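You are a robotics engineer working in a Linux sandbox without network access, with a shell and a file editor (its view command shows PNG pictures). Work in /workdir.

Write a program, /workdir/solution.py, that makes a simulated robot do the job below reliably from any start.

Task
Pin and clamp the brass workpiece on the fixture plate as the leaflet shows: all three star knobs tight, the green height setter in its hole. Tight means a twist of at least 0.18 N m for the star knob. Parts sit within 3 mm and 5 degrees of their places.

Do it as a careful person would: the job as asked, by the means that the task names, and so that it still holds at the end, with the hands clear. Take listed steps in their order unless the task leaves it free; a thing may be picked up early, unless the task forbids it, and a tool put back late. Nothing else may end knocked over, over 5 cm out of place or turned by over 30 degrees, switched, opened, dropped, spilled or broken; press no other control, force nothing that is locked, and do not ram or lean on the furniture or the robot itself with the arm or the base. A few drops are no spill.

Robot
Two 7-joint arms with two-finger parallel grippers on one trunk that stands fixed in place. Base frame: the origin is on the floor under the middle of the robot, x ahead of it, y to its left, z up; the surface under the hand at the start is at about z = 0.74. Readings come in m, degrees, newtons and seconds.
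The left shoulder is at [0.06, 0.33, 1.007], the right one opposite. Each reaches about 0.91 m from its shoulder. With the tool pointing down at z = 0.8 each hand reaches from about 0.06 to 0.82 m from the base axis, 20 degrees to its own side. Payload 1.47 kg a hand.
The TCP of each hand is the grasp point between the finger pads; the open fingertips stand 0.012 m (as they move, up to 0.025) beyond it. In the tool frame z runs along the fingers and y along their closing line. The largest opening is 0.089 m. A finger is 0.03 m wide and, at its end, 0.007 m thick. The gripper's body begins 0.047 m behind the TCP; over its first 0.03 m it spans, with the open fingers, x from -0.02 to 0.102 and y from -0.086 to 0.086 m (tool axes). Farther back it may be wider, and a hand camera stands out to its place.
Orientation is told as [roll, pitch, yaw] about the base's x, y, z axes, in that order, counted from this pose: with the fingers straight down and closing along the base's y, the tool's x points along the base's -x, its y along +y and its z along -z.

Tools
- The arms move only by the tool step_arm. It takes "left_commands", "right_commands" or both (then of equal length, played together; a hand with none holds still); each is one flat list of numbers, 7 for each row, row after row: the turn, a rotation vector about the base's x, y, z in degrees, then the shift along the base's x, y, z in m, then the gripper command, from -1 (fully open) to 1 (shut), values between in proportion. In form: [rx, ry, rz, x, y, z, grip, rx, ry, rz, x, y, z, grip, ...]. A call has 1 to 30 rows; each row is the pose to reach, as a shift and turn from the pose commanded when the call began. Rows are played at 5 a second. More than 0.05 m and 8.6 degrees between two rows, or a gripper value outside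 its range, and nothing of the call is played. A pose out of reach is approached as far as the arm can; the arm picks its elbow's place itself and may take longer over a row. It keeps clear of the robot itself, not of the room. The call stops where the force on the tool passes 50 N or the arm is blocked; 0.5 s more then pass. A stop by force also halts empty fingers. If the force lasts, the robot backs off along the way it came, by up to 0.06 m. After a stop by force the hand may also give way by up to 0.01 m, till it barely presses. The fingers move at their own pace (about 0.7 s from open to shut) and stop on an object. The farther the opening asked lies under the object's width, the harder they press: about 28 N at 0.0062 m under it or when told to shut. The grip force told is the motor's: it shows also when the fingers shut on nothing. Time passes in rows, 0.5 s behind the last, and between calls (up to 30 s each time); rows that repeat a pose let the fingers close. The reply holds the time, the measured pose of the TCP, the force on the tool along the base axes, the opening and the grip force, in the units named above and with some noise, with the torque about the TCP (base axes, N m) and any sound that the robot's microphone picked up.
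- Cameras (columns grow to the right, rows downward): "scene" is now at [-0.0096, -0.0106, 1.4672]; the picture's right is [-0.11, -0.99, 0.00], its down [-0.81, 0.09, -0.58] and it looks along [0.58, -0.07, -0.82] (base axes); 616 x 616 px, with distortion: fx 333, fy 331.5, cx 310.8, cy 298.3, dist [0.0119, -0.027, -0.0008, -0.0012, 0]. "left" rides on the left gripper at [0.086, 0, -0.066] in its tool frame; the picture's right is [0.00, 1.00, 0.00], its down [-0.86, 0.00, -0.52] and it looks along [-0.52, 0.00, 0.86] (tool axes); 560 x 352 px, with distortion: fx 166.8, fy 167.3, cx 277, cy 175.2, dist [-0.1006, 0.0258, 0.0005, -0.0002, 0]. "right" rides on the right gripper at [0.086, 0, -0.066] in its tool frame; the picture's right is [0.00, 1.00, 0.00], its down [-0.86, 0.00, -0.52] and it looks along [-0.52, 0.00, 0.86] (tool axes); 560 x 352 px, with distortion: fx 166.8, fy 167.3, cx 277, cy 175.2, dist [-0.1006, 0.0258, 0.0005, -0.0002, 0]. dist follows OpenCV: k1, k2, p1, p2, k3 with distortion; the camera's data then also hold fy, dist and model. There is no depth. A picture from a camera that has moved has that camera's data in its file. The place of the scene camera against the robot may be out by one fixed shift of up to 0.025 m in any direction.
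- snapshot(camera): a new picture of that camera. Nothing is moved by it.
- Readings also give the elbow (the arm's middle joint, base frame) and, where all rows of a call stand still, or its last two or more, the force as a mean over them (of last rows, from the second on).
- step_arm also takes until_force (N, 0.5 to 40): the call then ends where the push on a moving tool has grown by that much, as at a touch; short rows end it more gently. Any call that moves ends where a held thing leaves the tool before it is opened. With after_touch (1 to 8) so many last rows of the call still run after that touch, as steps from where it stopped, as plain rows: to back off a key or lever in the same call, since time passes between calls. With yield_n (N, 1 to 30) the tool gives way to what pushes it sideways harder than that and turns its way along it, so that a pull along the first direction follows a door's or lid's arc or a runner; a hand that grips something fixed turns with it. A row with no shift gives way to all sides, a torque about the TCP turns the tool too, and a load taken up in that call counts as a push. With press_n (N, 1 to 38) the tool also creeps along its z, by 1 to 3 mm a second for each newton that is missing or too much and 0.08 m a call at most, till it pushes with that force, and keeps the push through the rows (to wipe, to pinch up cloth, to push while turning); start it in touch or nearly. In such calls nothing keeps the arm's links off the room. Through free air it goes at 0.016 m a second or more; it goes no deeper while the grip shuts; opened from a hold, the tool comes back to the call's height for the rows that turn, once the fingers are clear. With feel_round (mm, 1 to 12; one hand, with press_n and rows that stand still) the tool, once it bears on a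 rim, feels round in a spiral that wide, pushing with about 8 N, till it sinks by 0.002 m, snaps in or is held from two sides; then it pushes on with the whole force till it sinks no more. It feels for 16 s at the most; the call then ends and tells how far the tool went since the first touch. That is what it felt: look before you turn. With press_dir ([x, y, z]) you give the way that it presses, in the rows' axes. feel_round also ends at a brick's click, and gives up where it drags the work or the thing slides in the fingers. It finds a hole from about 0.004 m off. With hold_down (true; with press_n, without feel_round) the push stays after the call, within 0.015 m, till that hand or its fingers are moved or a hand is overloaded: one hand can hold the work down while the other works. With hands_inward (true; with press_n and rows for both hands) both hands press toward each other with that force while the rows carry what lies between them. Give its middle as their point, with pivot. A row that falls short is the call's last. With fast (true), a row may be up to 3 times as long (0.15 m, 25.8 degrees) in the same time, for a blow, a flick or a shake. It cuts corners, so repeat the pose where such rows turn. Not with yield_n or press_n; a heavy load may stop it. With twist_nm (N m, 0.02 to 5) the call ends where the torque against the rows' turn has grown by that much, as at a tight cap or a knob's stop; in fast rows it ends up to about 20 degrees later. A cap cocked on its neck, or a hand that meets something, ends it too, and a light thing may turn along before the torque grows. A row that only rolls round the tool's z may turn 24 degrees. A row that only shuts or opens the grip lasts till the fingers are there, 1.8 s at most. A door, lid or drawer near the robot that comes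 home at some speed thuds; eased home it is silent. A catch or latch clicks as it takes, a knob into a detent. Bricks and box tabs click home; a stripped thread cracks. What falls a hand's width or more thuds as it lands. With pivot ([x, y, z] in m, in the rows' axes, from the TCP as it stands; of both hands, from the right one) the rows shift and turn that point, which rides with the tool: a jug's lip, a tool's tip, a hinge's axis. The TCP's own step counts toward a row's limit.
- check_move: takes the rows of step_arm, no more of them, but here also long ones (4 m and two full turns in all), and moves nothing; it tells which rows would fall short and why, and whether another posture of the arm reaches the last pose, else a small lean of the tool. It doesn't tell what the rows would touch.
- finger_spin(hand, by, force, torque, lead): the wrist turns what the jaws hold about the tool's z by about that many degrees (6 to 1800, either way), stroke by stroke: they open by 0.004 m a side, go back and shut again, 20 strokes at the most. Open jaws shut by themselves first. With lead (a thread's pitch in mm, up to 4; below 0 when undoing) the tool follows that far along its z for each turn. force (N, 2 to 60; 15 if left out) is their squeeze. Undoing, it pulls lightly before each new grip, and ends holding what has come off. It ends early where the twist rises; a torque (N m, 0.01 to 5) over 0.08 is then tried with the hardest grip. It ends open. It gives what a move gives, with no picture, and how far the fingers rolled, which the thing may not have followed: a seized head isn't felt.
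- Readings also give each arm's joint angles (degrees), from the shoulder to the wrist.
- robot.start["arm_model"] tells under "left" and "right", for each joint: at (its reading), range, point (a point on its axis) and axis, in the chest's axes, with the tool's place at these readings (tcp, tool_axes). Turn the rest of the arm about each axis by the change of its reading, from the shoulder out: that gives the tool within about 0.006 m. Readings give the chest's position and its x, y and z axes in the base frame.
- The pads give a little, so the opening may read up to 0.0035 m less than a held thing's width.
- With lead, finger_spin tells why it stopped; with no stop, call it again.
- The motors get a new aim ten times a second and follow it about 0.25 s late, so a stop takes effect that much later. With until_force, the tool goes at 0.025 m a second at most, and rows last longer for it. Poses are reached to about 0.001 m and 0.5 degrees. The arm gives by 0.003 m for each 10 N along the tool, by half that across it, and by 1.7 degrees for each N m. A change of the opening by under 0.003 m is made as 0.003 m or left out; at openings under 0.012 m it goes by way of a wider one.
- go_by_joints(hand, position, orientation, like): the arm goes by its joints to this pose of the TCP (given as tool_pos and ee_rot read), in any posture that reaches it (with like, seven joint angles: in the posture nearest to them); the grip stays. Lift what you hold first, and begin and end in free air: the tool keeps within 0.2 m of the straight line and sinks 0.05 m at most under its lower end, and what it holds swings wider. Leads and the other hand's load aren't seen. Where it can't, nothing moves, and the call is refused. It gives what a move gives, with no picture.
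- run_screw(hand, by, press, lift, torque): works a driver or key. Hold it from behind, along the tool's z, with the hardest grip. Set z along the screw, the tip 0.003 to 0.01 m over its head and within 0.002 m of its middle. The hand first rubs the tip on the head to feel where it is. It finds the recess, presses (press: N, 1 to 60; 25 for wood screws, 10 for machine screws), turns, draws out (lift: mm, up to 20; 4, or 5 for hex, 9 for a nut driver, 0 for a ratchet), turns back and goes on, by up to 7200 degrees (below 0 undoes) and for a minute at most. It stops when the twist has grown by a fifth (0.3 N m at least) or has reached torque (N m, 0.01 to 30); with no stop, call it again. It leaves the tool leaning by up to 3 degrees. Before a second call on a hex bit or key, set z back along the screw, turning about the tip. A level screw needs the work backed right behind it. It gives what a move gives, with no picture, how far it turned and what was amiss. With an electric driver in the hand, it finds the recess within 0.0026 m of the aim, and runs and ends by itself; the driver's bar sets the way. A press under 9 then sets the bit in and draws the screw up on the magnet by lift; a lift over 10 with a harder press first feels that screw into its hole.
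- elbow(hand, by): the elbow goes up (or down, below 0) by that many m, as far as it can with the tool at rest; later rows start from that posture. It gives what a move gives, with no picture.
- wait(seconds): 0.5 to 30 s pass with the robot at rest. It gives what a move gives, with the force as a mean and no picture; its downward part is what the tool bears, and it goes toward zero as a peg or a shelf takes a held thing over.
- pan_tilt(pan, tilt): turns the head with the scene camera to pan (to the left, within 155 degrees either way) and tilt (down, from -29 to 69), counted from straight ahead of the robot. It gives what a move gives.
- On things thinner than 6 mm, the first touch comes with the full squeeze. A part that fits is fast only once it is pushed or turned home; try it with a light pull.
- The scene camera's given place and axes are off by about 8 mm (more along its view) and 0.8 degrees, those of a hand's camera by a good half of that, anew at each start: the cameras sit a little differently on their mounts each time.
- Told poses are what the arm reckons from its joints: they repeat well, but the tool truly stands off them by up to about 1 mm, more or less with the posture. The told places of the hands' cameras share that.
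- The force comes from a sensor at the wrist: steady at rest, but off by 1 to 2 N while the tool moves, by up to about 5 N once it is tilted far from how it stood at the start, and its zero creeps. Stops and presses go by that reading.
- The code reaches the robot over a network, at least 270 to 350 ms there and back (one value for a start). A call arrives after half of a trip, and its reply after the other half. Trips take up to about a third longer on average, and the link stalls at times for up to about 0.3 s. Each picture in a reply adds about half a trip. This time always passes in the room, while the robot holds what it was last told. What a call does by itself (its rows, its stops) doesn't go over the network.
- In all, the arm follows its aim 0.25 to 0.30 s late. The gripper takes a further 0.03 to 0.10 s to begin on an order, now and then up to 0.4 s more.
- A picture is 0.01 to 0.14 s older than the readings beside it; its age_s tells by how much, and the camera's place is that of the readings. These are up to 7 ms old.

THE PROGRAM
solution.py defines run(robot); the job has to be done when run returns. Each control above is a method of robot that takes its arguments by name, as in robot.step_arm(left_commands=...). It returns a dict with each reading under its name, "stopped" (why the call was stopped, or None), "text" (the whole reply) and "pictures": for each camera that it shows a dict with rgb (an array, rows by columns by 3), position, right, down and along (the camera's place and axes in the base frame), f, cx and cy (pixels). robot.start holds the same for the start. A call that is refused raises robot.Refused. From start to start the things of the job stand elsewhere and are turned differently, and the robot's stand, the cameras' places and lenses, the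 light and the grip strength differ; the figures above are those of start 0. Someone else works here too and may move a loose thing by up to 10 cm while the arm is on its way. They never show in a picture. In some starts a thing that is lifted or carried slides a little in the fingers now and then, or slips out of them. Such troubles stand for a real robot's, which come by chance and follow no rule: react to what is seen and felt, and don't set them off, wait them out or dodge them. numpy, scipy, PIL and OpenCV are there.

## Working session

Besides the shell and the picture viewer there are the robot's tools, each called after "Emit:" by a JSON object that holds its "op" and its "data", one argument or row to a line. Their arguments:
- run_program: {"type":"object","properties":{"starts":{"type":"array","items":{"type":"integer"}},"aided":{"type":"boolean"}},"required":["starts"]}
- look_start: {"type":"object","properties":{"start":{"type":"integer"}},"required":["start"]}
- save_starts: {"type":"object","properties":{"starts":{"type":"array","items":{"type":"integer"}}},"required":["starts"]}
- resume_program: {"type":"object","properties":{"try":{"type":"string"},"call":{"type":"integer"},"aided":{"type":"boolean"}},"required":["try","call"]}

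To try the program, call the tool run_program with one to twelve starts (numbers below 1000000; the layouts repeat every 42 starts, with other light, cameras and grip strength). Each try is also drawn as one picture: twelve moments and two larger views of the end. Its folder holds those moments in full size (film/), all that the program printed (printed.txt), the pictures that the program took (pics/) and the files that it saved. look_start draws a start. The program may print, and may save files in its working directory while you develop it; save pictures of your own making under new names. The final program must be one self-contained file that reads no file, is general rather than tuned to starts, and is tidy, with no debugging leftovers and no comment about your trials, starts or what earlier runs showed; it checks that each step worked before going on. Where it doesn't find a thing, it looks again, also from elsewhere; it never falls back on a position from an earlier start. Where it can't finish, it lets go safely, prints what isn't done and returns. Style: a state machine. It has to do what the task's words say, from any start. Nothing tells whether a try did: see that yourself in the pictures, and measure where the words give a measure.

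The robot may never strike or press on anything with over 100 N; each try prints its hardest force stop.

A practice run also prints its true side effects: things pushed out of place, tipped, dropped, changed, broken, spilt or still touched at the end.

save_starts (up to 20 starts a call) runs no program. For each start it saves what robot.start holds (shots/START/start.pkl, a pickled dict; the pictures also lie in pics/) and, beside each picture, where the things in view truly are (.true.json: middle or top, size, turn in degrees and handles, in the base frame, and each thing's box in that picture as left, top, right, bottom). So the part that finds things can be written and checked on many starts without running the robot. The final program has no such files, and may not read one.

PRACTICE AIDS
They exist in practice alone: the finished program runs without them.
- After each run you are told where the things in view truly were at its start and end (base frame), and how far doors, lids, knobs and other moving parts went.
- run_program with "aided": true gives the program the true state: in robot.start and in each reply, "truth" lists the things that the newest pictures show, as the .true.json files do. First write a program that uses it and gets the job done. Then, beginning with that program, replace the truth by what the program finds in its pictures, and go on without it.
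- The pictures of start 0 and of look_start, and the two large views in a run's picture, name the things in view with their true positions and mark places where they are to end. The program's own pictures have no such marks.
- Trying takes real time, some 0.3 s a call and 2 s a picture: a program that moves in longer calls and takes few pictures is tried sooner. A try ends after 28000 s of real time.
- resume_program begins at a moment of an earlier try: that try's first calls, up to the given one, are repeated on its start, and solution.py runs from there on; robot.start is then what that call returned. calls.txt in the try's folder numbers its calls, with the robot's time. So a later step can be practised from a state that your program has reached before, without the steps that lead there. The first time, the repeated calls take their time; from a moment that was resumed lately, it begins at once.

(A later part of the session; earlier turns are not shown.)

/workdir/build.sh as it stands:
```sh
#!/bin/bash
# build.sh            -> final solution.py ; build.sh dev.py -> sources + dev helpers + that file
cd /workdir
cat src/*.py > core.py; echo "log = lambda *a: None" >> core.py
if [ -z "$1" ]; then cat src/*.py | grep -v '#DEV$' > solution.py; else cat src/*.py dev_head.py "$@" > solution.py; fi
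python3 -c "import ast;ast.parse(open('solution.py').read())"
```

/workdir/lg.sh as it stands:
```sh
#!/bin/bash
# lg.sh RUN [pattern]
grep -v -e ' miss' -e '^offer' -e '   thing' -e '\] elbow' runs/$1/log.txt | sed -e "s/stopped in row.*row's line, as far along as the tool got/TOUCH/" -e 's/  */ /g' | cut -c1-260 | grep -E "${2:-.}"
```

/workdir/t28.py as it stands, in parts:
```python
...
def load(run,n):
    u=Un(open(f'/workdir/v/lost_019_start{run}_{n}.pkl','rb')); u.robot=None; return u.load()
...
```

```bash
cd /workdir; ./lg.sh 023_start213 'STATE|PUSH|PLAN|TROUBLE|TOUCH' | cut -c1-120 | paste -s -d'|' | cut -c1-1000; grep "thing strap" runs/023_start213/log.txt; ./build.sh; cmp solution.py runs/020_start241/solution.py && echo "solution.py = the build tried in run 020"; grep -nE "open\(|pickle|#DEV|truth|start[0-9]" solution.py; grep -n "#" solution.py | grep -v -- "----"
python3 - <<'E'
import cv2,numpy as np,glob,json
from PIL import Image
plates={241:(.618,-.11),244:(.568,-.06),245:(.618,-.01),246:(.618,.09),220:(.568,-.01),219:(.568,.04),232:(.718,.04),248:(.618,.04),250:(.668,-.01),226:(.568,-.06),218:(.618,.04),251:(.618,-.01)}
ims=[]
for s,(x,y) in plates.items():
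    fs=sorted(glob.glob(f'runs/020_start{s}/pics/*.png'))[-2:]
    best=None
    for f in fs:
        try: c=json.load(open(f[:-4]+'.json'))
        except Exception as e: c=None
        im=cv2.imread(f)
        if c:
            R=np.array([c[k] for k in('right','down','along')]); l=R@(np.array([x-.015,y,.775])-c['position']); sc=l[2]/np.linalg.norm(l)
        else: sc=0
        if best is None or sc>best[0]: best=(sc,im)
    im=cv2.resize(best[1],(420,264)); cv2.putText(im,str(s),(4,18),0,.6,(0,255,255),2); ims.append(im)
cv2.imwrite('v/a.png',np.vstack([np.hstack(ims[i:i+3]) for i in range(0,12,3)]))
E
```

```text
STATE search 841.4 455 2|STATE choose 859.0 467 5|PUSH strap clamp [ 0.5928 -0.1853 0.766 ] right [ 0.537 -0.1853 0.783 ] [0.065 0. 0. ]|STATE push 859.0 467 5|STATE search 873.6 471 5|STATE choose 891.1 481 8|PLAN right clamp None 6.5 right [ 0.6426 -0.1803 0.7665] |STATE fetch 891.1 481 8|STATE put_down 906.9 487 9| [492 t=919.9] step_arm {'until_force': 2} ["TOUCH"]|STATE search 923.0 494 10|STATE choose 949.9 510 12|PLAN right clamp right clamp 2.5 right [0.4855 0.0085 0.7446] |STATE fetch 949.9 510 12|STATE align 969.1 518 12|STATE insert 986.9 526 15|STATE release 996.1 532 15|STATE choose 1008.8 540 16
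   thing strap clamp [ 0.642 -0.11   0.782] 0
   thing strap clamp [ 0.594 -0.036  0.783] 0
   thing strap clamp [ 0.593 -0.185  0.766] 90
   thing strap clamp [ 0.642 -0.11   0.782] 0
   thing strap clamp [ 0.594 -0.036  0.783] 0
   thing strap clamp [ 0.643 -0.18   0.767] 90
   thing strap clamp [ 0.642 -0.11   0.782] 0
   thing strap clamp [ 0.594 -0.036  0.783] 0
   thing strap clamp [0.485 0.009 0.745] 0
solution.py = the build tried in run 020
295:# Each material's looks, facing up and facing sideways, as (share, mean, spread) of
296:# log(red / green), log(blue / green) and log brightness, all relative to the bench mat.
611:# Per shape: its telltale material, whether that faces sideways, the heights (mm) at which to look
612:# for it, the size (mm) of its patch, and the point (mm) of the shape that lies under the patch.
1197:# Round parts, in millimetres. From the top: the width gripped, and the heights down to which the fingers may reach.
1199:# At the foot, to hand them over: the width gripped, and the heights between which the fingers touch.
1201:# Where they are widest: that width, and between which heights.
```

View /workdir/v/a.png

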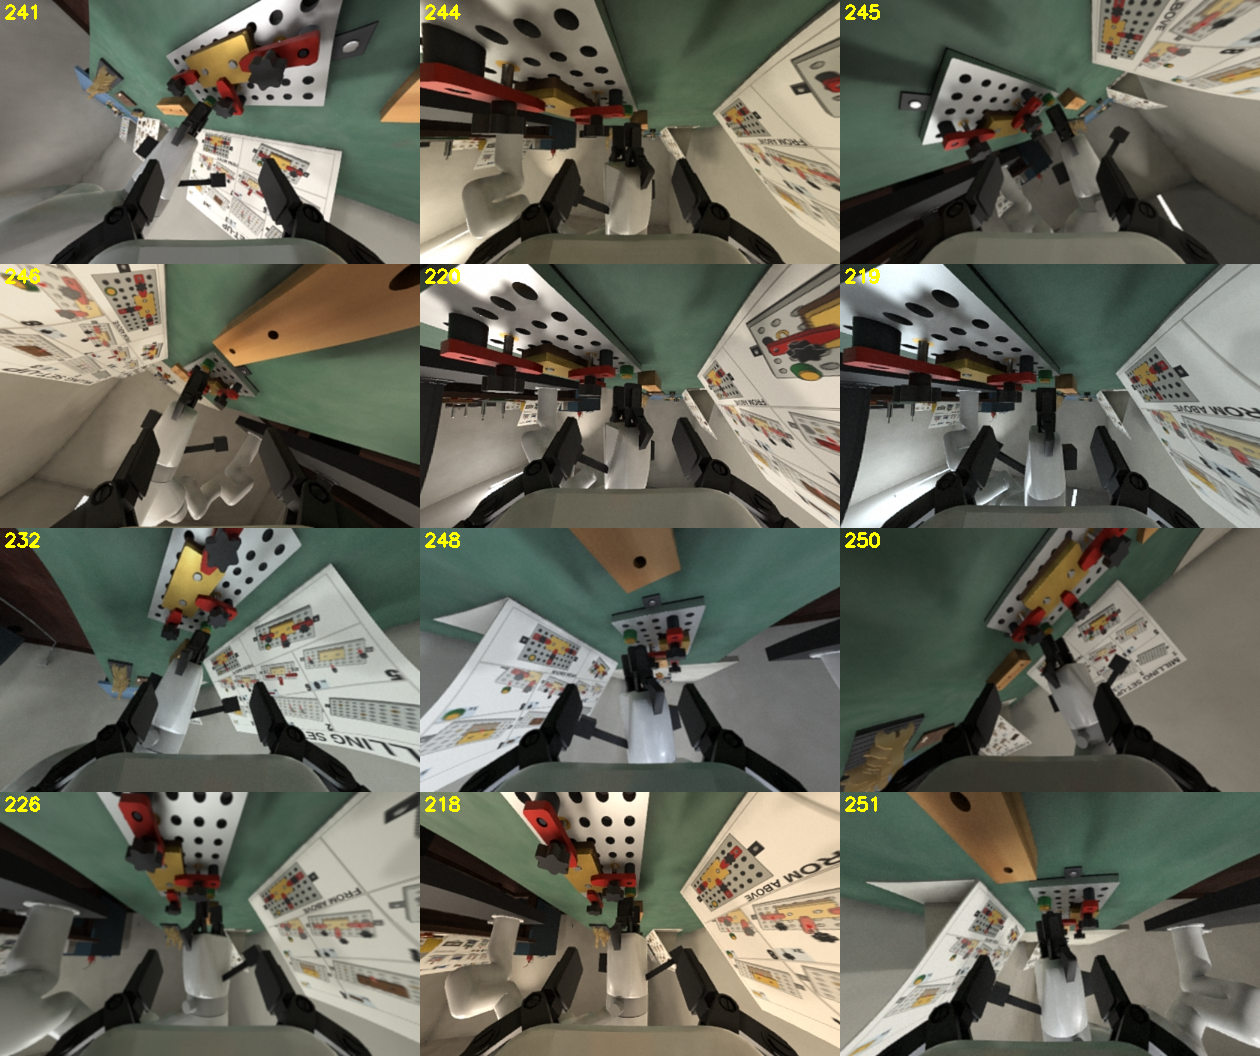

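```bash
cd /workdir && python3 - <<'E'
import cv2,numpy as np,glob,json
plates={244:(.568,-.06),245:(.618,-.01),246:(.618,.09),220:(.568,-.01),219:(.568,.04),248:(.618,.04),250:(.668,-.01),218:(.618,.04),251:(.618,-.01)}
ims=[]
for s,(x,y) in plates.items():
    best=None
    xs,ys=np.meshgrid(x+np.linspace(.075,-.075,225),y+np.linspace(.135,-.135,405),indexing='ij'); P=np.dstack([xs,ys,np.full_like(xs,.782)])
    for f in sorted(glob.glob(f'runs/020_start{s}/pics/*.png'))[-45:]:
        if 'scene' in f: continue
        c=json.load(open(f[:-4]+'.json')); R=np.array([c[k] for k in('right','down','along')]); l=(P-c['position'])@R.T
        if l[...,2].min()<.02: continue
        q=l[...,:2]/l[...,2:]; r2=(q**2).sum(-1,keepdims=True); d=c['dist']; q=q*(1+d[0]*r2+d[1]*r2**2)*[c['f'],c['fy']]+[c['cx'],c['cy']]
        im=cv2.remap(cv2.imread(f),q.astype(np.float32),None,cv2.INTER_CUBIC).astype(float); b,g,r=np.moveaxis(im,2,0)
        brass=((r>1.5*b)&(g>1.3*b)&(r<1.5*g))[115:185,140:265].mean(); red=((r>2*g)&(r>60)); rs=[red[130:170,30:150].mean(),red[130:170,255:375].mean(),red[20:130,185:220].mean()]
        sc=brass*(min(rs)+.02)
        if best is None or sc>best[0]: best=(sc,im.astype(np.uint8))
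    im=best[1].copy(); cv2.putText(im,str(s),(4,18),0,.6,(0,255,255),2); ims.append(im)
cv2.imwrite('v/a.png',np.vstack([np.hstack(ims[i:i+3]) for i in range(0,9,3)]))
E
```

```text
(no output)
```

View /workdir/v/a.png

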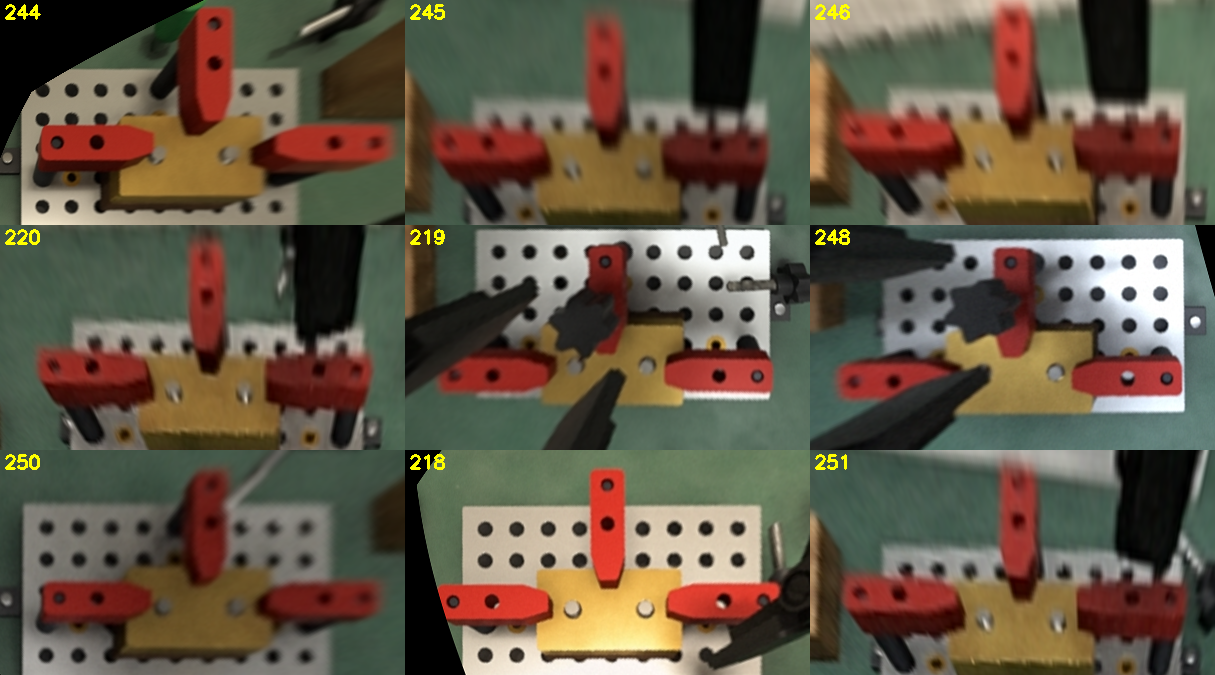

